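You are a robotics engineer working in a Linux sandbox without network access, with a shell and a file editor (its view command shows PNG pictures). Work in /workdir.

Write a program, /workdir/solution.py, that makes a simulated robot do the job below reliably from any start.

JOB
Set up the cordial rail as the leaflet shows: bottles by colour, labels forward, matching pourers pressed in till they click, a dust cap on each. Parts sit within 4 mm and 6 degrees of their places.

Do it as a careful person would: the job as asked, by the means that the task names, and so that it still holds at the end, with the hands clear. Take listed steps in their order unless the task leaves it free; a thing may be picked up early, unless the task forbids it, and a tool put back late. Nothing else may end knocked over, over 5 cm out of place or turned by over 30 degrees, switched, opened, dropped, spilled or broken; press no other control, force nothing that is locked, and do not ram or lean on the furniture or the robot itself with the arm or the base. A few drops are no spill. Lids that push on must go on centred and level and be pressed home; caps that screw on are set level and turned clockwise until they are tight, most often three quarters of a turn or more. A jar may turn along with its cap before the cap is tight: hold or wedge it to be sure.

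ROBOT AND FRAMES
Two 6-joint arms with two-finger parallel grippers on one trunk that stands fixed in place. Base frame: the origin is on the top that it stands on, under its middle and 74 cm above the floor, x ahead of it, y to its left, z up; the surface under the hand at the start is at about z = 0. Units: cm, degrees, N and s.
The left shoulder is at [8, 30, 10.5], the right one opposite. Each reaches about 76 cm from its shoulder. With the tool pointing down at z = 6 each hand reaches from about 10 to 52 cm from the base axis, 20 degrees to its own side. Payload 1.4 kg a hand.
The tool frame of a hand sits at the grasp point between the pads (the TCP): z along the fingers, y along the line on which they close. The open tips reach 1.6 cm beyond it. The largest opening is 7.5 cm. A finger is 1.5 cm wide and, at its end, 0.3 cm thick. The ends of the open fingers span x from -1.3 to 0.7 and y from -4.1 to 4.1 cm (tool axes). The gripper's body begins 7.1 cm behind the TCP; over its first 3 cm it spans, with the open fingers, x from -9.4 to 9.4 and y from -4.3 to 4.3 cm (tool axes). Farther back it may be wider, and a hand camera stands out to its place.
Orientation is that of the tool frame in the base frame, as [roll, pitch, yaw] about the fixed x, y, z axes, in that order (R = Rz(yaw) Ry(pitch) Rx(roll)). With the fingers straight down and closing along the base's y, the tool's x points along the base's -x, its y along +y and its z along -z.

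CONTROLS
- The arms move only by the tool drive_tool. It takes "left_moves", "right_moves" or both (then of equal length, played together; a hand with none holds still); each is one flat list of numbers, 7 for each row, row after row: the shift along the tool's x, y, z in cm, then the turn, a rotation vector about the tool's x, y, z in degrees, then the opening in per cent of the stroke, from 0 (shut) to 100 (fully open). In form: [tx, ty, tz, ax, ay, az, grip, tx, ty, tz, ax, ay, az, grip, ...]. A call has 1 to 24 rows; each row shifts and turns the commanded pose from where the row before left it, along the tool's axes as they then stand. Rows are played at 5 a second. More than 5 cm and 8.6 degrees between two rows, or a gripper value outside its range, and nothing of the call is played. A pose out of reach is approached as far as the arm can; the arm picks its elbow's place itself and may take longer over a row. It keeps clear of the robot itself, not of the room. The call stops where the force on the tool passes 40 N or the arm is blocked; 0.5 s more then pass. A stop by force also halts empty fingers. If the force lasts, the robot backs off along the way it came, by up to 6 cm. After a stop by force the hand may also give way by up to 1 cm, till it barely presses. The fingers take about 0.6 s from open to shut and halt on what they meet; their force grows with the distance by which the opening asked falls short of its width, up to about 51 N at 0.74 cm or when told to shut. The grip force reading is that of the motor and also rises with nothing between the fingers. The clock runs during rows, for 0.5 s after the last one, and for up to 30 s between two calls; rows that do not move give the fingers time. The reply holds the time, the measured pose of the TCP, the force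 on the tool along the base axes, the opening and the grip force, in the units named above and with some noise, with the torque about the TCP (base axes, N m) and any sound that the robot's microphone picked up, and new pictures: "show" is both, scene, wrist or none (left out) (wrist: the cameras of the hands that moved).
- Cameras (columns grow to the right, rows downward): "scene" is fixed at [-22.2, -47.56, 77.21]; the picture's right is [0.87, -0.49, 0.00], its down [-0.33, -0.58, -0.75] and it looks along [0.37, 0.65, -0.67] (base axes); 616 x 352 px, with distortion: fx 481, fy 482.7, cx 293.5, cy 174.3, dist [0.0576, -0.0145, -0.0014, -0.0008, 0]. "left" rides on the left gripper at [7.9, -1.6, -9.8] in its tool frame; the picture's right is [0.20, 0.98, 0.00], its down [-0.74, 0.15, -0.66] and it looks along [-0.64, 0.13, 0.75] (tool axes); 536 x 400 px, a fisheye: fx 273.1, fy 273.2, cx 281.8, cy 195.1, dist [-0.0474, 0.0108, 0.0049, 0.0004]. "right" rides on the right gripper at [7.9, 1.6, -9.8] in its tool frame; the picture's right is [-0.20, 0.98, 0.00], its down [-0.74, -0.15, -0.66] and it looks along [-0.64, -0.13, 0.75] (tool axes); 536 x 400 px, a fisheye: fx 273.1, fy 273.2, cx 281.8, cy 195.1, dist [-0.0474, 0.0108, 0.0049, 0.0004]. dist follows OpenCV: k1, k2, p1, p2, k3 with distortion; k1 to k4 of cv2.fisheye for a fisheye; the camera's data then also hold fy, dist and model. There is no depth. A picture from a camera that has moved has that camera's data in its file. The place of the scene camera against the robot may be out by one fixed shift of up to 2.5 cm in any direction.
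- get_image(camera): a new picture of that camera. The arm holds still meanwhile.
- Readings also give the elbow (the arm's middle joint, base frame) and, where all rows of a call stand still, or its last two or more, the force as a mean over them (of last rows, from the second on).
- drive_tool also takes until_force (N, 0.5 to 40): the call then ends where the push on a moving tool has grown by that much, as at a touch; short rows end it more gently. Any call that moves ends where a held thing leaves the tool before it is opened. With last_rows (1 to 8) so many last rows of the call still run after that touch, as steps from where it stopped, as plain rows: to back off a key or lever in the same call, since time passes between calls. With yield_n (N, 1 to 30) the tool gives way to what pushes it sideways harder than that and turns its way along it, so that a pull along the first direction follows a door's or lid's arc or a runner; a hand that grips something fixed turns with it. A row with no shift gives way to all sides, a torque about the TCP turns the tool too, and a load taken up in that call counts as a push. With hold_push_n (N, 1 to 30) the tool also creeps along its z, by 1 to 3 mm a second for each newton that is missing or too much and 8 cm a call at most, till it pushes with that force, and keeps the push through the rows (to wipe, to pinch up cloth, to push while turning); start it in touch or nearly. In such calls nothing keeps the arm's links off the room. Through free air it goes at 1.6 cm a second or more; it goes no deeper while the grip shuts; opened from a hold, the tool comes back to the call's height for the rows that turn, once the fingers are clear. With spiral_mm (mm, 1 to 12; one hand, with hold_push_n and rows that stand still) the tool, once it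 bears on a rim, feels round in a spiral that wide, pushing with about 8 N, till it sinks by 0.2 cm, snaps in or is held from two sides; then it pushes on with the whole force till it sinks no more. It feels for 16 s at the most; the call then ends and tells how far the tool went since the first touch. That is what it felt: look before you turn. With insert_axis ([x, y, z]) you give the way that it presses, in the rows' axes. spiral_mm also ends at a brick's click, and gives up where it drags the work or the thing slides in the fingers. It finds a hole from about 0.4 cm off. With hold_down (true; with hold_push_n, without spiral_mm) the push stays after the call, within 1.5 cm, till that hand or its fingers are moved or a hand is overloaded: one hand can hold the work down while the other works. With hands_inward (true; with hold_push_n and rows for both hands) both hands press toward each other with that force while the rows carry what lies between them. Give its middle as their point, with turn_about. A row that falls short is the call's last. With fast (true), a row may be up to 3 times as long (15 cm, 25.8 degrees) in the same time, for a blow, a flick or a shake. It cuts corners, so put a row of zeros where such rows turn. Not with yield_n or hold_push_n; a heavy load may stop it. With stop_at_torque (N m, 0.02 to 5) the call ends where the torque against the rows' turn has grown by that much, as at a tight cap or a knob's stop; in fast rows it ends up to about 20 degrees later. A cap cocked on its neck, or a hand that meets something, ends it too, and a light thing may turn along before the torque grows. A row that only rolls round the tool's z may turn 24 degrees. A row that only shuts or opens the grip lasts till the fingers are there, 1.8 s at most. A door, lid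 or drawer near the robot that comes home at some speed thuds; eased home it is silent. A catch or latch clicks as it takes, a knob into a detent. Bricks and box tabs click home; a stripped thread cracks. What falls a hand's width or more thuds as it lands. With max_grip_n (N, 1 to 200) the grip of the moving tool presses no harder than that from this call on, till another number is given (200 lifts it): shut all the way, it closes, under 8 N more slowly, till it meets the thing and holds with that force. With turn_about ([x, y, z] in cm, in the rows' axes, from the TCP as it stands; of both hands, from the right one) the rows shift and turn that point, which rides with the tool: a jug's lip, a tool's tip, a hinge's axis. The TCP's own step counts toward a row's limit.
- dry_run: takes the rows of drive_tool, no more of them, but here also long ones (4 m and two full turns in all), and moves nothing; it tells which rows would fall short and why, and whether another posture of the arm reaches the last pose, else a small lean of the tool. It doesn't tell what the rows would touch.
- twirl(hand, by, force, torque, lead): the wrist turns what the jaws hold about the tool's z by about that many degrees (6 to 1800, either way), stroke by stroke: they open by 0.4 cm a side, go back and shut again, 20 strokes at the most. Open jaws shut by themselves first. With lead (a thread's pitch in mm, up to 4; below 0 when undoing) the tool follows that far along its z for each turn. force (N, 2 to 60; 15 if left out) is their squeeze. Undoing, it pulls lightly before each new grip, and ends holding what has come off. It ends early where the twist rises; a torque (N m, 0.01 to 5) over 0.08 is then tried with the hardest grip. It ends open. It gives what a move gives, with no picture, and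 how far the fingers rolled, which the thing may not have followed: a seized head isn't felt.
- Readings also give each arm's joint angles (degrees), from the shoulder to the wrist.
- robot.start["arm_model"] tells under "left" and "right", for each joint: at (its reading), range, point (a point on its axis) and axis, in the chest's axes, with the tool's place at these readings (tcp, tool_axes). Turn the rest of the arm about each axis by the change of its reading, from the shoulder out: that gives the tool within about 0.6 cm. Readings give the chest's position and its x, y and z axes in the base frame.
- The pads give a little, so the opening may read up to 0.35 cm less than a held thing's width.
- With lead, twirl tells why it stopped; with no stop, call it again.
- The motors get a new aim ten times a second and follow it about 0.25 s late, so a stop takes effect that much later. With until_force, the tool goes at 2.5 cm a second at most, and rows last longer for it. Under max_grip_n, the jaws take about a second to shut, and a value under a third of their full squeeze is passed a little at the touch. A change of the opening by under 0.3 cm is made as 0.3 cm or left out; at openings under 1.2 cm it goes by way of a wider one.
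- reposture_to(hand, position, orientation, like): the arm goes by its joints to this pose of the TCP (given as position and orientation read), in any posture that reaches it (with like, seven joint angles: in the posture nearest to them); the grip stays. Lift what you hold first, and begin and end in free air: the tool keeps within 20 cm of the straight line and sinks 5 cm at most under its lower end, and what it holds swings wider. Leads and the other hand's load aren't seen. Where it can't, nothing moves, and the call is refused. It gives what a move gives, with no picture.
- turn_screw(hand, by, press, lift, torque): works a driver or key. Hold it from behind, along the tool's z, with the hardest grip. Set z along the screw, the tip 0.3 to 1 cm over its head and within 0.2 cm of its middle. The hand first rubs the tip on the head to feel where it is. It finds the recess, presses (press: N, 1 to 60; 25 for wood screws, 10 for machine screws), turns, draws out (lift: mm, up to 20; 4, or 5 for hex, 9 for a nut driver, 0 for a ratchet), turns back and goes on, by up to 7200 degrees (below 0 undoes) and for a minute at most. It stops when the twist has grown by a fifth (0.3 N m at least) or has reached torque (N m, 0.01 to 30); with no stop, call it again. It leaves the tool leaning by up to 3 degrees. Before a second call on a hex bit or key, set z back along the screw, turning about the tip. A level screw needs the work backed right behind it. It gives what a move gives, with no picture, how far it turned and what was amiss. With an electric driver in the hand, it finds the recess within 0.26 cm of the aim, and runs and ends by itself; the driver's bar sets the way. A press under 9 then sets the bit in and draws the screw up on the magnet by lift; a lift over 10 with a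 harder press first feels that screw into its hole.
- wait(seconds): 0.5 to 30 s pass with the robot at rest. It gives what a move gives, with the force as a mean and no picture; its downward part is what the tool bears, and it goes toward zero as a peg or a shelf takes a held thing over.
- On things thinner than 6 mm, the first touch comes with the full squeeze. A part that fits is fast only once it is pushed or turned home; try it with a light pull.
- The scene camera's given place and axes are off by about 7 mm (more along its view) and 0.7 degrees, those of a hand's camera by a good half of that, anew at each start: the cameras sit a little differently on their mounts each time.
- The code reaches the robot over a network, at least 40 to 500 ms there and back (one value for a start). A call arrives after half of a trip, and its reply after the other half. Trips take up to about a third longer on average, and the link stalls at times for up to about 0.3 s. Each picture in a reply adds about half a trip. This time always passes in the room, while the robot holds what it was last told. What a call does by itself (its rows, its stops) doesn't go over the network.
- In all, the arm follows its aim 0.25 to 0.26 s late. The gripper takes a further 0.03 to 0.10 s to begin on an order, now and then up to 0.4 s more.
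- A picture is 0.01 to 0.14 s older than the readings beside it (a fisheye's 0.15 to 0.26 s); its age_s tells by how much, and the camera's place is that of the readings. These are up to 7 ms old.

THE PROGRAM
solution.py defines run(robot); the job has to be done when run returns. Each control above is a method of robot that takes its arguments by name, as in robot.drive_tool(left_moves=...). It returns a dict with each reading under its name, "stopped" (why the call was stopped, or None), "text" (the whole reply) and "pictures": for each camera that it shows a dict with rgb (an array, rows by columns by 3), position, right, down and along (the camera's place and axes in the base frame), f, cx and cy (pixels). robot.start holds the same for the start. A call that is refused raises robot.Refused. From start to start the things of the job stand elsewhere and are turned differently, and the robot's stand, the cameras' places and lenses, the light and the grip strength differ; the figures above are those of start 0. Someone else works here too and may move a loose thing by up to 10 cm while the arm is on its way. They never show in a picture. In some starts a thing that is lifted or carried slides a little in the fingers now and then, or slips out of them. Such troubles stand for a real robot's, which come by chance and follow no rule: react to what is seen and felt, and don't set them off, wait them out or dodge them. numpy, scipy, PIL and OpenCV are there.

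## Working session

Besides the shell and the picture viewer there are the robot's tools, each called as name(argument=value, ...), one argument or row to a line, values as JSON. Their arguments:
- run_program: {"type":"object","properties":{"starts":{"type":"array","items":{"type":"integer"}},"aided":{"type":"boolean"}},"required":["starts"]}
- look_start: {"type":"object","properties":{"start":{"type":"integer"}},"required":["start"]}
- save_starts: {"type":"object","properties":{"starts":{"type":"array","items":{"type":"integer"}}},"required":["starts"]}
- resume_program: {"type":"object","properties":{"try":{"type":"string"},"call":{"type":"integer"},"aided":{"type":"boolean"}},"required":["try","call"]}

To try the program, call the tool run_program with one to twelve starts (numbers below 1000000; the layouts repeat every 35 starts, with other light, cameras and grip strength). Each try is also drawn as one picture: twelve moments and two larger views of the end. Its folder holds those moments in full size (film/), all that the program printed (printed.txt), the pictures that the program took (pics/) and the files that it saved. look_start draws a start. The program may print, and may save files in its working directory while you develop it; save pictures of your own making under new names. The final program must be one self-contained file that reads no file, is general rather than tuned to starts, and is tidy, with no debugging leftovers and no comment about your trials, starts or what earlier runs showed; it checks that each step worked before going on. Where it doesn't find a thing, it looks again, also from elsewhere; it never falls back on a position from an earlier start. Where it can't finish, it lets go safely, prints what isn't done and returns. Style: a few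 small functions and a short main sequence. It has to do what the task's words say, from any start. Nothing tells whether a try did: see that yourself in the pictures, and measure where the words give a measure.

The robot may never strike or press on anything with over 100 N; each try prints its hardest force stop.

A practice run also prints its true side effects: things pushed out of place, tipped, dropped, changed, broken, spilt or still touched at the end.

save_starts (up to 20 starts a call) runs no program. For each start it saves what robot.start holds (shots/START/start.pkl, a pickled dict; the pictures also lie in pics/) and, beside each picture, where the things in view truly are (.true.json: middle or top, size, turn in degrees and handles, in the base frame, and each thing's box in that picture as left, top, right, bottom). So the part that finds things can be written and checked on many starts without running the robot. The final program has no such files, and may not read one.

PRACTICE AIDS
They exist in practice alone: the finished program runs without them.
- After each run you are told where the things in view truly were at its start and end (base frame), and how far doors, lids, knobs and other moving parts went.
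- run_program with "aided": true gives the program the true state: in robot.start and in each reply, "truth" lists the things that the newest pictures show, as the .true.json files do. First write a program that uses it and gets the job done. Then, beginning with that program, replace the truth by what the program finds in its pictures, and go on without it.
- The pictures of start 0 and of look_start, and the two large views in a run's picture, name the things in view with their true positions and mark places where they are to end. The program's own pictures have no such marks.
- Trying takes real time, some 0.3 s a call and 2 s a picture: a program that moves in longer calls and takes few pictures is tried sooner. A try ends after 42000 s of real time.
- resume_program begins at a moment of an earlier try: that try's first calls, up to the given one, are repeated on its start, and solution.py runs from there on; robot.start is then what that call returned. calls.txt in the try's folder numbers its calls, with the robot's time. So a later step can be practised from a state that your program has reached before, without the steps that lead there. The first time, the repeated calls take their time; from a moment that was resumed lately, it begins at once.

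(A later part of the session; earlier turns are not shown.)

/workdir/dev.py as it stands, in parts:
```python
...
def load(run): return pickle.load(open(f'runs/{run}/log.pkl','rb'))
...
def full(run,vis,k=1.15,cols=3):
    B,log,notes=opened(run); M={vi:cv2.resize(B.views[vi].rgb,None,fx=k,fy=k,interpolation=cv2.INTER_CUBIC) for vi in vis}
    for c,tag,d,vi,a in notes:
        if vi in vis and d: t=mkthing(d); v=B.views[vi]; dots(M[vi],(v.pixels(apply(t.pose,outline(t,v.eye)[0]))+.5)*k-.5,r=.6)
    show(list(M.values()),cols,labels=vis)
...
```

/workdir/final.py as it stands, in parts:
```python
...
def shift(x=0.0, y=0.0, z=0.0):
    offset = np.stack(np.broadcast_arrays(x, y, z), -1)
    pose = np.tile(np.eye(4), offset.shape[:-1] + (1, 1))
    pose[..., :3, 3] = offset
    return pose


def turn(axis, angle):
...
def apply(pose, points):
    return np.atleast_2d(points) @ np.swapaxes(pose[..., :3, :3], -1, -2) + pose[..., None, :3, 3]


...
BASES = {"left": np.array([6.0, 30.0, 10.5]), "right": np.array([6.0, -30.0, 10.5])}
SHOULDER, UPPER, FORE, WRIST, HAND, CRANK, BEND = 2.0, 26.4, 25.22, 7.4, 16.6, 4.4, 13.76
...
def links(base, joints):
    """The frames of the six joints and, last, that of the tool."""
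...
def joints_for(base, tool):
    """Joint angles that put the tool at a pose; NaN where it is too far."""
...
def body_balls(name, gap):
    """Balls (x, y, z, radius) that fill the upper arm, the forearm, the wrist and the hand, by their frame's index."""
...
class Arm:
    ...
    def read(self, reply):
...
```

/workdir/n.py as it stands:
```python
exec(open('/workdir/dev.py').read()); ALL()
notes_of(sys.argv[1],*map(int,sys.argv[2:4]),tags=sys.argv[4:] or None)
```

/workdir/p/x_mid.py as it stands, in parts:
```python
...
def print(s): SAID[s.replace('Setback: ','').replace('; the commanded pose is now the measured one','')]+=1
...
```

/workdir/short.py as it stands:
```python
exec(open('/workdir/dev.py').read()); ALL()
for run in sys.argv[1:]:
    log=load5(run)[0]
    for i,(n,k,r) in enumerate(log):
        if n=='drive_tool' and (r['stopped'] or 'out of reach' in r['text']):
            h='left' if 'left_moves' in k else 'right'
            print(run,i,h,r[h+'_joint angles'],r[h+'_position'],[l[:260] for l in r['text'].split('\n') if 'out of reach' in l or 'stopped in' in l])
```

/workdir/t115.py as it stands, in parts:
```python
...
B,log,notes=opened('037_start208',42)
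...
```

```bash
cd /workdir && export OMP_NUM_THREADS=1; for r in 350 420; do python3 short.py 048_start$r | cut -c1-330 | head -4; python3 n.py 048_start$r 0 9999 move setback | cut -c1-100 | head -70; done
```

```text
048_start350 553 left [-76.2, -3.2, 0.0, 102.3, 66.8, 116.3, 63.5] [9.33, 59.67, 15.11] ['stopped in row 10 (left hand): the held thing left the tool; the commanded pose is now the measured one']
048_start350 863 right [61.0, 10.4, 0.0, 78.1, 73.2, 100.1, -16.3] [26.34, -1.82, 19.43] ['stopped in row 10 (right hand): the held thing left the tool; the commanded pose is now the measured one']
048_start350 1343 right [6.0, 25.6, 0.0, 86.9, 65.8, 69.2, 79.7] [42.92, -16.1, 9.09] ['stopped in row 11 (right hand): the held thing left the tool; the commanded pose is now the measured one']
048_start350 1375 right [2.2, 31.9, 0.0, 79.8, 62.5, 90.6, 74.6] [48.04, -24.35, 5.4] ['stopped in row 10 (right hand): the held thing left the tool; the commanded pose is now the measured one']
80 move red bottle 8.52 left h9.1/s0/a0.0/b0 30 True
163 move red bottle 8.63 left h9.1/s0/a0.0/b0 30 True
239 move purple bottle 1.50 left h9.1/s0/a0.0/b0 30 True
316 move yellow bottle 9.90 left h9.1/s0/a0.0/b0 30 True
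387 move yellow bottle 13.88 right h8.4/s0/a0.0/b0 50 False
439 move yellow bottle 4.41 right h8.4/s0/a0.0/b0 60 True
527 move green bottle 9.66 left h9.1/s0/a0.0/b0 30 False
553 setback  stopped in row 10 (left hand): the held thing left the tool; the commanded pose is now 
575 move green bottle 14.26 left h9.1/s0/a0.0/b0 -30 False
586 setback  the green bottle is not where it was
610 move green bottle 14.82 left h9.1/s0/a0.0/b0 30 False
654 move green bottle 9.58 left h9.1/s0/a0.0/b0 40 True
726 move red pourer 5.45 left h4.3/s0/a0.0/b0 40 True
839 move yellow pourer 14.54 right h6/s0/a0.0/b0 100 True
863 setback  stopped in row 10 (right hand): the held thing left the tool; the commanded pose is now
883 move green pourer 4.86 right h4.3/s0/a0.0/b0 50 True
1000 move purple pourer 7.12 right h4.3/s0/a0.0/b0 90 True
1117 move yellow pourer 18.55 right h4.3/s0/a0.0/b0 100 True
1143 setback  the yellow pourer cannot be set down as it is held
1170 move yellow pourer 18.61 right h4.3/s0/a0.0/b0 100 True
1183 setback  the yellow pourer cannot be set down as it is held
1210 move yellow pourer 13.81 right h4.3/s0/a0.0/b0 90 True
1231 setback  the yellow pourer cannot be set down as it is held
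1259 move yellow pourer 7.77 right h4.3/s0/a0.0/b0 70 True
1284 setback  the left arm finds no free way
1314 move yellow pourer 8.69 right h4.3/s0/a0.0/b0 70 True
1338 setback  the left arm finds no free way
1362 move yellow pourer 12.04 right h6/s0/a0.0/b0 90 True
1375 setback  stopped in row 10 (right hand): the held thing left the tool; the commanded pose is no
1394 move yellow pourer 14.13 right h6/s0/a0.0/b0 90 True
1414 setback  the left arm finds no free way
1445 move yellow pourer 14.84 right h6/s0/a0.0/b0 90 True
1468 setback  the left arm finds no free way
1500 move yellow pourer 12.94 right h4.3/s0/a0.0/b0 70 True
1522 setback  the left arm finds no free way
1547 move yellow pourer 14.61 right h4.3/s0/a0.0/b0 70 True
1571 setback  the left arm finds no free way
1602 move yellow pourer 16.39 right h4.3/s0/a0.0/b0 70 True
1627 setback  the left arm finds no free way
1658 move yellow pourer 16.87 right h4.3/s0/a0.0/b0 90 True
1679 setback  the yellow pourer cannot be set down as it is held
1705 move yellow pourer 17.36 right h4.3/s0/a0.0/b0 90 True
1726 setback  stopped in row 14 (right hand): the held thing left the tool; the commanded pose is no
1744 move yellow pourer 19.89 right h4.3/s0/a0.0/b0 90 True
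1824 move cap 13.91 left h3.7/s0/a0.0/b0 40 True
1948 move cap 4.73 right h3.7/s0/a0.0/b0 50 True
2080 move cap 2.11 right h3.7/s0/a0.0/b0 50 False
2137 move cap 34.40 right h4.2/s0/a0.0/b0 60 False
2187 move cap 0.51 left h3.7/s0/a0.0/b0 40 False
2246 move cap 15.35 right h4.2/s0/a0.0/b0 70 True
2384 move cap 4.00 left h3.7/s0/a0.0/b0 40 True
80 move yellow bottle 9.30 left h9.1/s0/a0.0/b0 30 True
154 move yellow bottle 12.43 right h8.4/s0/a0.0/b0 60 True
192 setback  a pose is out of reach
223 move yellow bottle 3.44 right h8.4/s0/a0.0/b0 60 True
294 move red bottle 9.91 left h9.1/s0/a0.0/b0 30 True
402 move red bottle 16.06 left h15.3/s0/a0.0/b0 30 True
478 move red bottle 25.85 left h15.3/s0/a0.0/b0 40 True
552 move red bottle 17.08 left h15.3/s0/a0.0/b0 30 True
620 move purple bottle 3.67 left h9.1/s0/a0.0/b0 30 True
703 move purple bottle 0.69 right h9.1/s0/a0.0/b0 40 True
766 move green bottle 9.41 left h9.1/s0/a0.0/b0 30 True
841 move green bottle 11.56 right h15.3/s0/a0.0/b0 60 True
995 move green bottle 4.20 right h15.3/s0/a0.0/b0 50 True
1055 move red pourer 5.63 left h4.3/s0/a0.0/b0 40 True
1163 move yellow pourer 6.65 right h4.3/s0/a0.0/b0 90 True
1289 move green pourer 5.12 right h4.3/s0/a0.0/b0 50 True
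1409 move purple pourer 7.10 right h4.3/s0/a0.0/b0 100 True
1535 move cap 13.67 left h3.7/s0/a0.0/b0 40 True
1656 move cap 4.18 right h3.7/s0/a0.0/b0 50 True
1785 move cap 4.64 right h3.7/s0/a0.0/b0 40 True
1880 move cap 2.14 right h3.7/s0/a0.0/b0 50 False
1937 move cap 0.36 right h3.7/s0/a0.0/b0 30 False
1978 move cap 0.36 right h3.7/s0/a0.0/b0 30 False
2019 move cap 0.36 right h3.7/s0/a0.0/b0 40 False
2066 move cap 52.85 right h4.2/s0/a0.0/b0 -40 False
2123 move cap 10.22 right h4.2/s0/a0.0/b0 80 True
2147 setback  the left arm finds no free way
2185 move cap 11.72 right h4.2/s0/a0.0/b0 80 True
2195 setback  the cap is not where it was
2216 move cap 13.21 right h4.2/s0/a0.0/b0 90 True
2239 setback  the left arm finds no free way
2276 move cap 13.87 right h4.2/s0/a0.0/b0 90 True
2300 setback  the left arm finds no free way
2345 move cap 15.56 right h4.2/s0/a0.0/b0 90 True
2375 setback  the left arm finds no free way
2411 move cap 16.84 right h4.2/s0/a0.0/b0 80 True
2439 setback  the left arm finds no free way
2476 move cap 17.72 right h4.2/s0/a0.0/b0 80 True
2498 setback  the left arm finds no free way
2537 move cap 19.53 right h4.2/s0/a0.0/b0 80 True
2563 setback  the left arm finds no free way
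2600 move cap 21.28 right h4.2/s0/a0.0/b0 80 True
2624 setback  the left arm finds no free way
2661 move cap 23.14 right h4.2/s0/a0.0/b0 80 True
2683 setback  the left arm finds no free way
```

```bash
cd /workdir && export OMP_NUM_THREADS=1; grep -l "fell short" runs/0[2-4]*/printed.txt | while read f; do echo $f $(grep -c "fell short" $f) ; done; grep -l "no free way" runs/0[2-4]*/printed.txt | while read f; do echo $f nofree $(grep -c "no free way" $f) ; done; sed -n 80,140p dev.py; cat lb.py; cat p/x_tap.py
```

```text
runs/021_start2/printed.txt 1
runs/023_start0/printed.txt 1
runs/023_start12/printed.txt 7
runs/023_start16/printed.txt 1
runs/024_start0/printed.txt 21
runs/026_start2/printed.txt 1
runs/026_start21/printed.txt 1
runs/026_start3/printed.txt 1
runs/026_start5/printed.txt 1
runs/028_start33/printed.txt 1
runs/029_start14/printed.txt 1
runs/030_start26/printed.txt 1
runs/036_start101/printed.txt 1
runs/036_start276/printed.txt 1
runs/037_start110/printed.txt 1
runs/037_start208/printed.txt 1
runs/037_start315/printed.txt 1
runs/038_start315/printed.txt 1
runs/039_start348/printed.txt 1
runs/039_start383/printed.txt 1
runs/043_start341/printed.txt 1
runs/043_start418/printed.txt 1
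runs/044_start1011/printed.txt 1
runs/044_start1013/printed.txt 6
runs/047_start1015/printed.txt 1
runs/048_start385/printed.txt 1
runs/048_start453/printed.txt 1
runs/024_start0/printed.txt nofree 1
runs/028_start0/printed.txt nofree 1
runs/028_start33/printed.txt nofree 1
runs/036_start110/printed.txt nofree 1
runs/039_start348/printed.txt nofree 1
runs/039_start383/printed.txt nofree 1
runs/044_start1010/printed.txt nofree 2
runs/044_start1013/printed.txt nofree 3
runs/046_start1015/printed.txt nofree 1
runs/047_start1015/printed.txt nofree 1
runs/048_start350/printed.txt nofree 1
runs/048_start385/printed.txt nofree 1
runs/048_start420/printed.txt nofree 1
runs/048_start453/printed.txt nofree 1
runs/048_start488/printed.txt nofree 1
    log,notes,S,V,lens=load5(run); R=type('R',(),{})(); R.start=log[0][2]; R.Refused=Exception
    return restore(Tap(R),S[k],with_pics(run,log,V if k==-1 else V[:S[k]['n']]),lens),log,notes
def fm(x): return f'{x:.2f}' if isinstance(x,float) else str(x)
def notes_of(run,lo=0,hi=9999,tags=None):
    B,log,notes=opened(run)
    for c,tag,d,vi,a in notes:
        if lo<=c<=hi and (not tags or tag in tags):
            s=f'{c} {tag} '+(mkthing(d).name if d else '')+(f' v{vi}' if vi is not None else '')+' '+' '.join(map(fm,a))
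            if vi is not None and d and B.views[vi].truth:
                try: u,e,an=versus(mkthing(d),true_things(B.views[vi].truth)); s+=f" | true {u.t['centre']} t{u.t['tilt']} y{u.t['yaw']:.0f} err {e} tilt {np.degrees(np.arccos(min(1,d['pose'][2,2]))):.1f}"
                except ValueError: pass
            print(s)
    return B,log,notes
def full(run,vis,k=1.15,cols=3):
    B,log,notes=opened(run); M={vi:cv2.resize(B.views[vi].rgb,None,fx=k,fy=k,interpolation=cv2.INTER_CUBIC) for vi in vis}
    for c,tag,d,vi,a in notes:
        if vi in vis and d: t=mkthing(d); v=B.views[vi]; dots(M[vi],(v.pixels(apply(t.pose,outline(t,v.eye)[0]))+.5)*k-.5,r=.6)
    show(list(M.values()),cols,labels=vis)
def at_view(run,vi,cache={}):
    if run not in cache: cache.clear(); cache[run]=(opened(run),load5(run))
    (A,log,notes),(_,_,S,V,lens)=cache[run]; s=[s for s in S if s['n']<=vi][-1]; R=type('R',(),{})(); R.start=log[0][2]; R.Refused=Exception
    return restore(Tap(R),s,[],lens),A.views,notes
exec(open('/workdir/dev.py').read()); ALL()
LAY=pickle.load(open('/workdir/lay.pkl','rb')); _L=load5('017_start2')
def bench_of(s):
    R=type('R',(),{})(); R.start=_L[0][0][2]; R.Refused=Exception; B=restore(Tap(R),_L[2][0],[],_L[4])
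    B.fixtures={d['kind']:mkthing(d) for d in LAY[s][0]}; B.things=[mkthing(d) for d in LAY[s][1]]
    for a in B.arms: a.set_errors(np.zeros(15)); a.motors=mirrored(a,PARKED); a.mishaps=[]
    return B
def desc(m): return f'{m.cost:.0f}{m.arm.name[0]} h{m.grip.height} s{m.grip.skew:.0f} a{m.grip.aside:.1f} b{m.grip.brush} l{round(180 - angle_of(-m.hold[Z, X], m.hold[Z, Z]) % 360)}'

import pickle,sys,time,traceback,os
np.set_printoptions(precision=2,suppress=True,linewidth=200)
class Tap:
    def __init__(s,robot):
        global TAP; TAP=s
        s.known={}; s.V=[]; s.r=robot; s.start=robot.start; s.Refused=robot.Refused; s.log=[('start',{},s.strip(robot.start))]; s.notes=[]; s.states=[]; s.t0=time.time()
    def strip(s,r):
        if 'truth' in r: r={**r,'truth':[s.known.setdefault(repr(t),t) for t in ({a:b for a,b in t.items() if 'box' not in a} for t in r['truth'])]}
        return {k:({c:{a:b for a,b in p.items() if a!='rgb'} for c,p in v.items()} if k=='pictures' else v) for k,v in r.items()}
    def __getattr__(s,n):
        def f(**k):
            r=getattr(s.r,n)(**k); s.log.append((n,k,s.strip(r))); return r
        return f
def tdump(t): return t and {k:(v.copy() if isinstance(v,np.ndarray) else v) for k,v in vars(t).items() if not isinstance(v,Place)}
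def note(tag,thing=None,view=None,*a):
    if view and view.exact: thing=replace(thing,pose=view.tool@view.arm.mount@inv(view.pose)@thing.pose)
    TAP.notes.append((len(TAP.log)-1,tag,tdump(thing),view and view.index,a))
_init=View.__init__
def _vinit(s,*a):
    s.meta={}; _init(s,*a); s.index=s.number; s.meta.update(arm=s.arm.name,bent=s.bent,gap=s.gap,call=len(TAP.log)-1,run=None,truth=TAP.log[-1][2].get('truth')); TAP.V.append(s.meta)
    b=cv2.imencode('.jpg',s.rgb,[cv2.IMWRITE_JPEG_QUALITY,93,cv2.IMWRITE_JPEG_SAMPLING_FACTOR,cv2.IMWRITE_JPEG_SAMPLING_FACTOR_444])[1].tobytes(); n=f'frames{s.number//300}.bin'
    with open(n,'ab') as f: s.meta['jpg']=(n,f.tell(),len(b)); f.write(b)
_place=View.place
def _vplace(s,play): _place(s,play); s.meta['play']=play
View.place=_vplace
View.__init__=_vinit
def state(bench,tag=''):
    TAP.states.append(dict(call=len(TAP.log)-1,tag=tag,n=len(TAP.V),things=[tdump(t) for t in bench.things],fix=[tdump(t) for t in bench.fixtures.values()],
      extra={'cramped':bench.cramped},
      places=[t.place and (t.place.offset,bench.things.index(t.place.seat) if t.place.seat in bench.things else -1,t.place.entry,t.place.colour) for t in bench.things],
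      arms=[{**{k:v for k,v in vars(a).items() if k not in('robot','bench','held','lens','held_by','handled')},'held':bench.things.index(a.held) if a.held in bench.things else None,'held_by':a.held_by and vars(a.held_by)} for a in bench.arms]))
def save(bench):
    V=TAP.V
    pickle.dump((TAP.log,TAP.notes,TAP.states,V,{a.name:a.lens for a in bench.arms}),open('log.pkl','wb'))
def restore(robot,S,V,lens):
    robot.start={**robot.start,'pictures':lens}; bench=Bench(robot)
    def th(d): t=Thing.__new__(Thing); vars(t).update(pickle.loads(pickle.dumps(d))); return t
    bench.things=[th(d) for d in S['things']]; bench.fixtures={d['kind']:th(d) for d in S['fix']}; vars(bench).update(S['extra'])
    for a,d in zip(bench.arms,S['arms']): vars(a).update(d); a.held=None if d['held'] is None else bench.things[d['held']]; a.held_by=a.held_by and Grip(**{k:v for k,v in a.held_by.items() if k in Grip.__dataclass_fields__})
    for t,p in zip(bench.things,S.get('places',())): t.place=p and Place(p[0],bench.things[p[1]] if p[1]>=0 else bench.fixtures['rail'],*p[2:])
    if 'opened' in globals(): bench.views=[]
    for d in V:
        v=View.__new__(View); vars(v).update(d); v.meta={k:x for k,x in d.items() if k!='rgb'}; TAP.V.append(v.meta); v.arm=bench.arms[d['arm']=='right']; v.features=v.tints=None; v.exact=False; v.index=v.number=bench.looks; v.place(v.play); bench.looks+=1
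        if 'opened' in globals() or v.rgb.size>9: bench.views.append(v)
    return bench
import glob
def load5(run):
    L=pickle.load(open(f'/workdir/runs/{run}/log.pkl','rb'))
    if run[:3] in('026','028','029'):
        for s in L[2]: s['n']=sum(v['call']<=s['call'] for v in L[3])
    return L
def with_pics(run,log,V):
    for d in V: d['run']=d['run'] or run; d['rgb']=np.zeros((1,1,3),np.uint8)
    for d in V if 'opened' in globals() else V[-30:]:
        if 'jpg' in d and os.path.exists(n:=f"/workdir/runs/{d['run']}/{d['jpg'][0]}"): d['rgb']=cv2.imdecode(np.fromfile(n,np.uint8,d['jpg'][2],offset=d['jpg'][1]),1)
    return V
def resumed(robot,run,k):
    log,notes,S,V,lens=load5(run); return restore(robot,S[k],with_pics(run,log,V[:S[k]['n']]),lens)
```

```bash
cd /workdir && cat p/a_geom.py
```

```text
"""Sets up the cordial rail: bottles by colour, labels forward, pourers pressed in, a dust cap on each.

Units are cm, degrees and N. Poses are 4 x 4 matrices; most functions also take stacks of them.
"""
from collections import deque
from contextlib import suppress
from copy import copy
from dataclasses import dataclass, field, replace
from functools import lru_cache, partial
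from itertools import combinations, permutations, product

import cv2
import numpy as np
from numpy.linalg import inv, norm
from scipy import sparse
from scipy.optimize import least_squares
from scipy.sparse.csgraph import dijkstra
from scipy.spatial.distance import cdist
from scipy.spatial.transform import Rotation

X, Y, Z = 0, 1, 2
UP = np.array([0.0, 0.0, 1.0])


class Setback(Exception):
    """A step did not work out; it may be tried again."""


# ---------------------------------------------------------------- geometry

def shift(x=0.0, y=0.0, z=0.0):
    offset = np.stack(np.broadcast_arrays(x, y, z), -1)
    pose = np.tile(np.eye(4), offset.shape[:-1] + (1, 1))
    pose[..., :3, 3] = offset
    return pose


def turn(axis, angle):
    pose = np.tile(np.eye(4), np.shape(angle) + (1, 1))
    j, k = (axis + 1) % 3, (axis + 2) % 3
    pose[..., j, j] = pose[..., k, k] = np.cos(np.radians(angle))
    pose[..., k, j] = np.sin(np.radians(angle))
    pose[..., j, k] = -pose[..., k, j]
    return pose


def nudge(step):
    """The pose that a shift and a rotation vector lead to."""
    pose = shift(*np.moveaxis(step[..., :3], -1, 0))
    pose[..., :3, :3] = Rotation.from_rotvec(step[..., 3:], degrees=True).as_matrix()
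    return pose


def twist(pose):
    """Shift and rotation vector of a pose: the inverse of nudge."""
    return np.concatenate([pose[..., :3, 3], Rotation.from_matrix(pose[..., :3, :3]).as_rotvec(degrees=True)], -1)


def apply(pose, points):
    return np.atleast_2d(points) @ np.swapaxes(pose[..., :3, :3], -1, -2) + pose[..., None, :3, 3]


def unit(vectors):
    return vectors / (norm(vectors, axis=-1, keepdims=True) + 1e-12)


def angle_of(y, x):
    return np.degrees(np.arctan2(y, x))


def wrap(angle):
    return (angle + 180) % 360 - 180


def level(pose):
    return shift(*pose[:3, 3]) @ turn(Z, angle_of(pose[Y, X], pose[X, X]))


def grid(*axes):
    """All combinations of the given values, one flat array for each axis."""
    return [values.ravel() for values in np.meshgrid(*axes, indexing="ij")]


@dataclass
class Solid:
    """A box about its pose whose sides are grown by a radius: with no width and depth, a cylinder."""
    pose: np.ndarray
    half: tuple
    radius: float = 0.0

    def distance(self, points):
        out = np.abs((points - self.pose[:3, 3]) @ self.pose[:3, :3]) - self.half
        side = np.hypot(np.maximum(out[..., 0], 0), np.maximum(out[..., 1], 0)) - self.radius
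        return np.where((side > 0) & (out[..., 2] > 0), np.hypot(side, out[..., 2]), np.maximum(side, out[..., 2]))

    def hides(self, points, eye):
        """Whether it stands between points and an eye."""
        start, way = (points - self.pose[:3, 3]) @ self.pose[:3, :3], (eye - points) @ self.pose[:3, :3] + 1e-9
        half = (self.half + np.array([1, 1, 0]) * self.radius) * np.sign(way)
        enter, leave = ((-half - start) / way).max(-1).clip(0.01), ((half - start) / way).min(-1).clip(None, 1)
        nearest = np.clip(-(start * way)[..., :2].sum(-1) / (way * way)[..., :2].sum(-1), enter, leave)
        return (enter < leave) & (norm((start + nearest[..., None] * way)[..., :2], axis=-1) < self.radius + norm(self.half[:2]))


def pointing(origin, direction):
    x, y, z = np.moveaxis(direction, -1, 0)
    return shift(*np.moveaxis(origin, -1, 0)) @ turn(Z, angle_of(y, x)) @ turn(Y, angle_of(np.hypot(x, y), z))


def rod(start, end, radius):
    span = np.subtract(end, start)
    return Solid(pointing(start + span / 2, span), (0, 0, norm(span) / 2), radius)


# ---------------------------------------------------------------- kinematics

BASES = {"left": np.array([6.0, 30.0, 10.5]), "right": np.array([6.0, -30.0, 10.5])}
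SHOULDER, UPPER, FORE, WRIST, HAND, CRANK, BEND = 2.0, 26.4, 25.22, 7.4, 16.6, 4.4, 13.76
LOWEST = np.array([-144.0, -86.0, 22.0, -86.0, -80.0, -117.0])
HIGHEST = np.array([144.0, 116.0, 172.0, 86.0, 80.0, 117.0])
JOINT_AXES = (Z, Y, Y, Y, X, Z)
LINK_WEIGHTS = ((1, (0, 0, UPPER / 2), 12.8), (2, (0, 0, FORE / 2), 8.8), (3, (0, 0, WRIST), 4.9), (5, (0.3, 0, 7), 8.8))


def links(base, joints):
    """The frames of the six joints and, last, that of the tool."""
    q = np.moveaxis(joints, -1, 0)
    steps = (shift(*base), shift(SHOULDER), shift(z=UPPER), shift(z=FORE), shift(z=WRIST), np.eye(4))
    frames = [np.eye(4)]
    for step, axis, angle in zip(steps, JOINT_AXES, (q[0], q[1], q[2] - BEND, q[3] + BEND, q[4], q[5])):
        frames.append(frames[-1] @ step @ turn(axis, angle))
    return frames[1:] + [frames[-1] @ shift(CRANK, 0, HAND)]


def joints_for(base, tool):
    """Joint angles that put the tool at a pose; NaN where it is too far."""
    x, y, z = np.moveaxis(apply(tool, (-CRANK, 0, -HAND))[..., 0, :] - base, -1, 0)
    swing = angle_of(y, x)
    hand = turn(Z, -swing) @ tool
    dip = (np.arctan2(hand[..., 0, 2], hand[..., 2, 2]) + 1) % (2 * np.pi) - 1
    out, up = np.hypot(x, y) - SHOULDER - WRIST * np.sin(dip), z - WRIST * np.cos(dip)
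    cosine = (out ** 2 + up ** 2 - UPPER ** 2 - FORE ** 2) / (2 * UPPER * FORE)
    elbow = np.arccos(np.where(np.abs(cosine) < 1, cosine, np.nan))
    lean = np.arctan2(out, up) - np.arctan2(FORE * np.sin(elbow), UPPER + FORE * cosine)
    return np.stack([swing, np.degrees(lean), np.degrees(elbow) + BEND, np.degrees(dip - lean - elbow) - BEND,
                     -np.degrees(np.arcsin(np.clip(hand[..., 1, 2], -1, 1))),
                     angle_of(hand[..., 1, 0], hand[..., 1, 1])], -1)


def torques(frames, point, force):
    """Joint torques (N m) from a force at a point."""
    return np.stack([(np.cross(point - frame[..., :3, 3], force) * frame[..., :3, axis]).sum(-1)
                     for frame, axis in zip(frames, JOINT_AXES)], -1) / 100


def sag(joints, load=0.0):
    """How far the links hang beyond their motors, through play and flex, with a weight in the hand."""
    frames = links(np.zeros(3), joints)
    torque = sum(torques(frames, apply(frames[link], middle)[..., 0, :], -weight * UP) * (np.arange(6) <= link)
                 for link, middle, weight in LINK_WEIGHTS + ((6, (0, 0, 0), load),))
    play = np.tanh(torque / (1, 0.5, 0.5, 0.1, 0.1, 0.1)) * (0, 0.21, 0.2, 0.27, 0.19, 0.19)
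    return play + torque * (0, 0.04, 0.04, 0.17, 0.17, 0.17)


def body_balls(name, gap):
    """Balls (x, y, z, radius) that fill the upper arm, the forearm, the wrist and the hand, by their frame's index."""
    fingers = [(x, side * (gap / 2 + radius), z, radius) for side in (-1, 1)
               for z, back, front, radius, count in ((1.45, -0.7, 0.45, 0.15, 2), (0.7, -1.25, 0.55, 0.2, 3),
                                                     (-0.2, -1.9, 0.6, 0.28, 3), (-1.4, -2.9, 0.7, 0.45, 3),
                                                     (-2.8, -4.1, 0.75, 0.8, 3), (-4.5, -6.1, 0.9, 1.3, 3),
                                                     (-6.3, -9.0, 1.1, 1.5, 4))
               for x in np.linspace(back + radius, front - radius, count)]
    plate = [(x, y, -8.7, 2.2) for x in (-7.9, -4.2, -0.5) for y in (-2.9, 0, 2.9)]
    side = np.sign(MOUNTS[name][Y, 3])
    camera = [(8.7, 1.75 * side, -10.7, 2.4), (5, side, -11.2, 1.9), (1.5, 0, -11.2, 1.9)]
    return {1: np.array([(0, 0, z, 4.2) for z in np.linspace(19, UPPER, 3)]),
            2: np.array([(-4.5 * (1 - z / FORE), 0, z, 4.3) for z in np.linspace(2, FORE, 6)]),
            3: np.array([(-6.6, 0, WRIST, 4.3), (-5, 0, 4, 3.5)]),
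            6: np.array(fingers + plate + camera + [(-CRANK, 0, z, 3.8) for z in (-12, -15.5, -19)])}


# ---------------------------------------------------------------- cameras

MOUNTS = {"left": shift(7.87, -1.45, -9.75) @ turn(Z, 78.35) @ turn(X, -41.07),
          "right": shift(7.99, 1.62, -9.74) @ turn(Z, 101.75) @ turn(X, -41.07)}


def project(lens, points):
    """Pixels of points that are given in the frame of a hand's fisheye camera."""
    off_axis = np.hypot(points[..., 0], points[..., 1]) + 1e-9
    angle = np.arctan2(off_axis, points[..., 2])
    scale = angle * np.polyval([*lens["dist"][::-1], 1], angle ** 2) / off_axis
    return points[..., :2] * scale[..., None] * (lens["f"], lens["fy"]) + (lens["cx"], lens["cy"])


def sight_lines(lens, pixels):
    """Unit vectors through pixels, in the camera's frame."""
    flat = (np.asarray(pixels, float) - (lens["cx"], lens["cy"])) / (lens["f"], lens["fy"])
    bent = angle = norm(flat, axis=-1, keepdims=True) + 1e-9
    for _ in range(6):
        angle = bent / np.polyval([*lens["dist"][::-1], 1], angle ** 2)
    return np.concatenate([flat / bent * np.sin(angle), np.cos(angle)], -1)
```

```bash
cd /workdir && export OMP_NUM_THREADS=1; cat p/x_dry.py; cat > t128.py <<'E'
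exec(open('/workdir/lb.py').read())
def balls(name,q,gap):
    F=links(BASES[name],q); B=body_balls(name,gap); B[1]=np.array([(0,0,z,4.2) for z in np.linspace(0,UPPER,10)])
    return np.vstack([np.c_[apply(F[i],b[:,:3]),b[:,3],np.full(len(b),i),np.arange(len(b))] for i,b in B.items()])
def pose(r,h):
    ro,p,y=r[h+'_orientation']; return joints_for(BASES[h],shift(*r[h+'_position'])@turn(Z,y)@turn(Y,p)@turn(X,ro))
E=[];OK=[]
for f in sorted(glob.glob('runs/0[2-4]*/log.pkl')):
    run=f.split('/')[1]
    try: log=pickle.load(open(f,'rb'))[0]
    except Exception as e: continue
    last=None
    for i,(n,k,r) in enumerate(log):
        if n!='drive_tool': continue
        if 'other arm' in r['text']:
            h='right' if 'right_moves' in k else 'left'; o='left' if h=='right' else 'right'
            E.append((run,i,h,pose(r,h),r[h+'_finger_gap'],pose(r,o),r[o+'_finger_gap']))
pickle.dump(E,open('guard.pkl','wb'))
prev=None
for run,i,h,q,g,qo,go in E:
    o='left' if h=='right' else 'right'
    if prev==(run,i-1): prev=(run,i); continue
    prev=(run,i)
    A,B=balls(h,q,g),balls(o,qo,go); D=cdist(A[:,:3],B[:,:3])-A[:,3:4]-B[:,3]; a,b=np.unravel_index(D.argmin(),D.shape)
    print(run[:3]+run[9:],i,h[0],f'{D.min():.1f}',A[a,4:].astype(int),B[b,4:].astype(int),np.round(q).astype(int),np.round(qo).astype(int))
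E
timeout 550 python3 t128.py | head -90
```

```text
def run(robot):
    robot=Tap(robot); bench=resumed(robot,*RESUME); out=[]
    try:
        arm=bench.arms[0]; arm.follow([np.array([0.,-25,85,65,0,0])]); arm.take_command()
        other=bench.arms[1]; arm.set_errors(np.zeros(15)); n=0
        while n<1500:
            c=[(0,0),(6,30),(6,-30)][n%3]; r,a=RANDOM.uniform(4,16),RANDOM.uniform(-120,120); gap=RANDOM.choice([0,0,2.7,2.7,7])
            p=np.r_[c[0]+r*np.cos(np.radians(a)),c[1]+r*np.sin(np.radians(a)),RANDOM.uniform(1,[12,20][n%2])]
            tool=shift(*p)@turn(Z,RANDOM.uniform(0,360))@turn(Y,180-RANDOM.uniform(-50,70))
            away=unit(np.r_[p[:2]-c,RANDOM.uniform(0,4)])
            T=shift(*(np.outer(np.arange(9,-2,-1),away).T))@tool; J=joints_for(arm.base,T)
            if arm.leeway(J).min()<1: continue
            J=np.vstack([np.linspace(arm.aim,J[0],14)[1:-1],J]); room=np.min([(s.distance(apply(links(arm.base,J)[6],B[:,:3]))-B[:,3]).min(1) for s in KEEP_OUT+robot_solids() for B in [body_balls('left',gap)[6]]],0)
            if room[:13].min()<2.5 or room[-1]>-2: continue
            T=np.concatenate([arm.command[None],links(arm.base,J)[-1]]); rows=np.c_[twist(inv(T[:-1])@T[1:]),np.full(len(J),gap/.075)]
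            try: r=robot.dry_run(left_moves=rows.ravel().tolist())
            except robot.Refused as e: n+=1; continue
            out.append((n%3,J,gap,r['text'],other.motors)); n+=1
            if n==750: arm.grip(0)
    except Exception: print(traceback.format_exc()[-500:])
    finally: pickle.dump(out,open('dry.pkl','wb'))
0262 801 r -0.0 [3 0] [1 6] [ 95  30  79  66  18 -81] [ 35 -50 116  -2  -1   1]
02621 1701 l 1.8 [ 6 45] [6 0] [-27  12  75  60 -26 -25] [  32   19   71   41  -53 -110]
02621 1704 l -0.5 [3 0] [6 0] [-27  18  79  68 -22 -26] [  32   19   71   41  -53 -110]
0263 1415 l 3.6 [ 6 48] [6 2] [-43   7  79  64 -35 -47] [  35   -5   92   46  -32 -112]
0265 1425 l 4.2 [3 0] [ 6 14] [-28  10  79  57 -30 -36] [ 35   8  78  37 -37 -97]
0265 1428 l -0.1 [3 0] [6 0] [-28  15  84  67 -25 -36] [ 35   8  78  37 -37 -97]
02833 114 l 1.8 [ 6 14] [ 6 40] [-78  52  42  14  20   9] [-73 -40 112  79  -9 -54]
02833 1431 r -1.0 [2 3] [3 0] [-36 -50 116  -6   0   2] [-91  33  61  20 -40 -17]
02833 2697 l -0.4 [3 0] [2 2] [-98  28  54  63 -62 -52] [-35 -50 116  -6   1   1]
02833 2822 l 1.0 [ 6 42] [2 5] [-85  38  37  43 -20  -6] [-36 -50 116  -5  -1   1]
02833 2874 l 1.4 [ 6 42] [2 4] [-86  33  41  45 -20 -11] [-35 -50 116  -5   0   0]
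02833 2974 l 0.7 [ 6 42] [2 5] [-87  36  43  38 -30 -10] [-36 -50 116  -6  -1   1]
02833 3029 l 0.5 [ 6 42] [2 5] [-88  37  43  36 -35 -16] [-36 -50 116  -6  -1   1]
02833 3082 l 0.8 [ 6 42] [2 5] [-87  34  45  34 -32 -14] [-36 -50 116  -6  -1   1]
02914 543 l 0.4 [3 0] [ 6 43] [-56  18  84  70 -39 -79] [ 19  -6 110  41 -54 -79]
02914 905 l 2.4 [ 6 17] [1 1] [-79  48  53  55  -2  12] [-35 -50 116  -8   0   0]
03026 471 l 0.7 [3 0] [ 6 43] [-58  17  84  73 -33 -93] [ 19  -7 107  50 -51 -81]
036101 769 r 3.3 [3 0] [2 1] [82 35 65 29 49 28] [ 55 -24 120  82  43  89]
037110 1390 l -0.5 [3 0] [1 6] [-94  36  68  78   8  41] [-35 -50 116  -9   2  -1]
037208 639 l -1.5 [3 0] [2 4] [-88  40  44  42 -31 -21] [-35 -50 116  -6   0   2]
037208 694 l -1.5 [3 0] [2 4] [-88  39  46  40 -33 -20] [-35 -50 116  -6   0   2]
037208 827 l 1.2 [6 0] [1 0] [-69  44  71   8  55  32] [-35 -50 116  -5   0   2]
037208 843 l 1.3 [6 0] [1 0] [-69  45  71   7  54  31] [-35 -50 116  -5   0   2]
037208 887 l 1.3 [6 0] [1 0] [-69  44  73   6  54  31] [-35 -50 116  -5   0   2]
037208 1609 l -1.0 [3 0] [2 2] [-95  24  81  21 -62 -35] [-36 -50 116  -6   0   2]
037208 1615 l -0.6 [3 0] [2 3] [-94  37  36  76 -43 -50] [-35 -50 116  -6   0   2]
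037315 1152 r 0.3 [3 0] [2 4] [87 39 40 55 44 32] [ 35 -49 116  -5   1   1]
039348 2302 l 1.0 [ 6 42] [2 5] [-87  33  46  35 -32  -9] [-35 -50 116  -6   0   0]
039348 2453 l 0.8 [ 6 42] [2 5] [-89  38  35  44 -39 -18] [-35 -50 116  -6  -1   0]
039383 1132 l -1.3 [3 0] [2 4] [-88  40  44  41 -30 -20] [-35 -50 116  -6   1   1]
039383 1183 l -1.4 [3 0] [2 4] [-88  40  43  43 -32 -21] [-35 -50 116  -6   1   1]
039383 1270 l 0.8 [6 0] [1 0] [-74  39  74  11  33  24] [-35 -50 116  -6   0   2]
039383 2779 l 0.1 [3 0] [2 2] [-97  39  30  79 -54 -53] [-35 -50 116  -6   1   1]
043341 443 l -0.1 [3 0] [ 6 43] [-57  12  97  56 -39 -76] [ 28 -20 125  31 -37 -58]
043418 1071 l -0.6 [3 0] [2 4] [-89  43  30  75 -40 -48] [-35 -50 116  -6   1   1]
043418 1830 l 0.8 [ 6 42] [2 4] [-90  30  51  32 -37 -13] [-34 -50 116  -6   1   1]
043418 1887 l 1.2 [ 6 42] [2 5] [-89  31  47  31 -36 -15] [-35 -50 116  -6   0   1]
043418 1946 l 1.4 [ 6 42] [2 5] [-81  41  27  49  -3   0] [-35 -50 116  -6   0   1]
0471015 217 r -0.2 [3 0] [2 4] [89 34 54 38 51 27] [ 34 -50 116  -5   1   2]
0471015 242 r -0.3 [3 0] [2 3] [90 33 54 39 51 28] [ 35 -50 116  -6   1   2]
0471015 267 r -0.1 [3 0] [2 3] [89 33 56 36 50 25] [ 35 -50 116  -5   2   1]
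0471015 292 r -0.3 [3 0] [2 4] [90 34 52 39 53 25] [ 36 -50 116  -5   2   1]
0471015 320 r -0.1 [3 0] [2 4] [88 34 53 39 50 28] [ 35 -50 116  -5   1   1]
0471015 345 r -0.2 [3 0] [2 4] [89 34 53 39 53 29] [ 34 -50 116  -5   1   1]
0471015 1492 l 1.5 [1 7] [3 0] [  7 -15  71  77  36  23] [87 37 56 57 68 54]
0471015 1565 r 1.8 [3 0] [1 7] [87 37 60 50 68 51] [ 15 -21 101  80  41  36]
0471015 1619 l 1.3 [1 7] [3 0] [  9 -18 102  -9   2  -2] [87 42 48 62 69 56]
048453 114 r 4.7 [1 9] [ 6 42] [-94  -3  64  -1  -1   2] [-73  51  23  40  23  11]
048453 1009 r 2.8 [2 0] [3 0] [-24   1  54  80 -33 -23] [-89  30  57  52 -36 -34]
048453 1076 r 3.1 [2 0] [3 0] [-29   6  25  79 -24 -41] [-88  30  55  54 -35 -34]
048453 1142 r 1.1 [2 0] [3 0] [-47  -1  43  75 -25  -3] [-88  33  54  54 -34 -34]
048453 1210 r 2.0 [1 9] [3 0] [-41  -6  93  78 -21   4] [-88  32  54  55 -34 -35]
048453 1281 r 3.0 [2 0] [3 0] [-46 -11  88  43 -13 -25] [-86  25  65  44 -27 -23]
048453 1350 r 2.4 [2 0] [3 0] [-30  -7  92  78 -28  -9] [-89  30  56  53 -35 -35]
048453 1421 r 2.1 [2 0] [3 0] [-38  -7  97  74 -37   7] [-88  31  54  54 -35 -34]
048453 1488 r 1.0 [2 0] [3 0] [-42  -2  79  25 -10 -11] [-90  43  31  75 -41 -47]
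048453 1551 r 0.8 [2 0] [3 0] [-44   0  67  54   0 -13] [-90  46  25  78 -42 -50]
048453 1617 r 2.2 [2 0] [3 0] [-37  -4  80  36  -6 -18] [-88  31  53  56 -35 -35]
048453 1680 r 2.3 [2 0] [3 0] [-29  -3  85  61 -14 -22] [-88  32  53  56 -35 -35]
048453 1747 r 1.4 [2 0] [3 0] [-54  -5  73  35  -5 -15] [-88  32  51  58 -35 -36]
048453 1814 r 3.2 [2 0] [3 0] [-42 -12  92  67 -22  -1] [-86  25  66  44 -27 -23]
048453 1879 r 2.4 [2 0] [3 0] [-40  -2  64  80  -4 -16] [-88  31  55  55 -33 -33]
```

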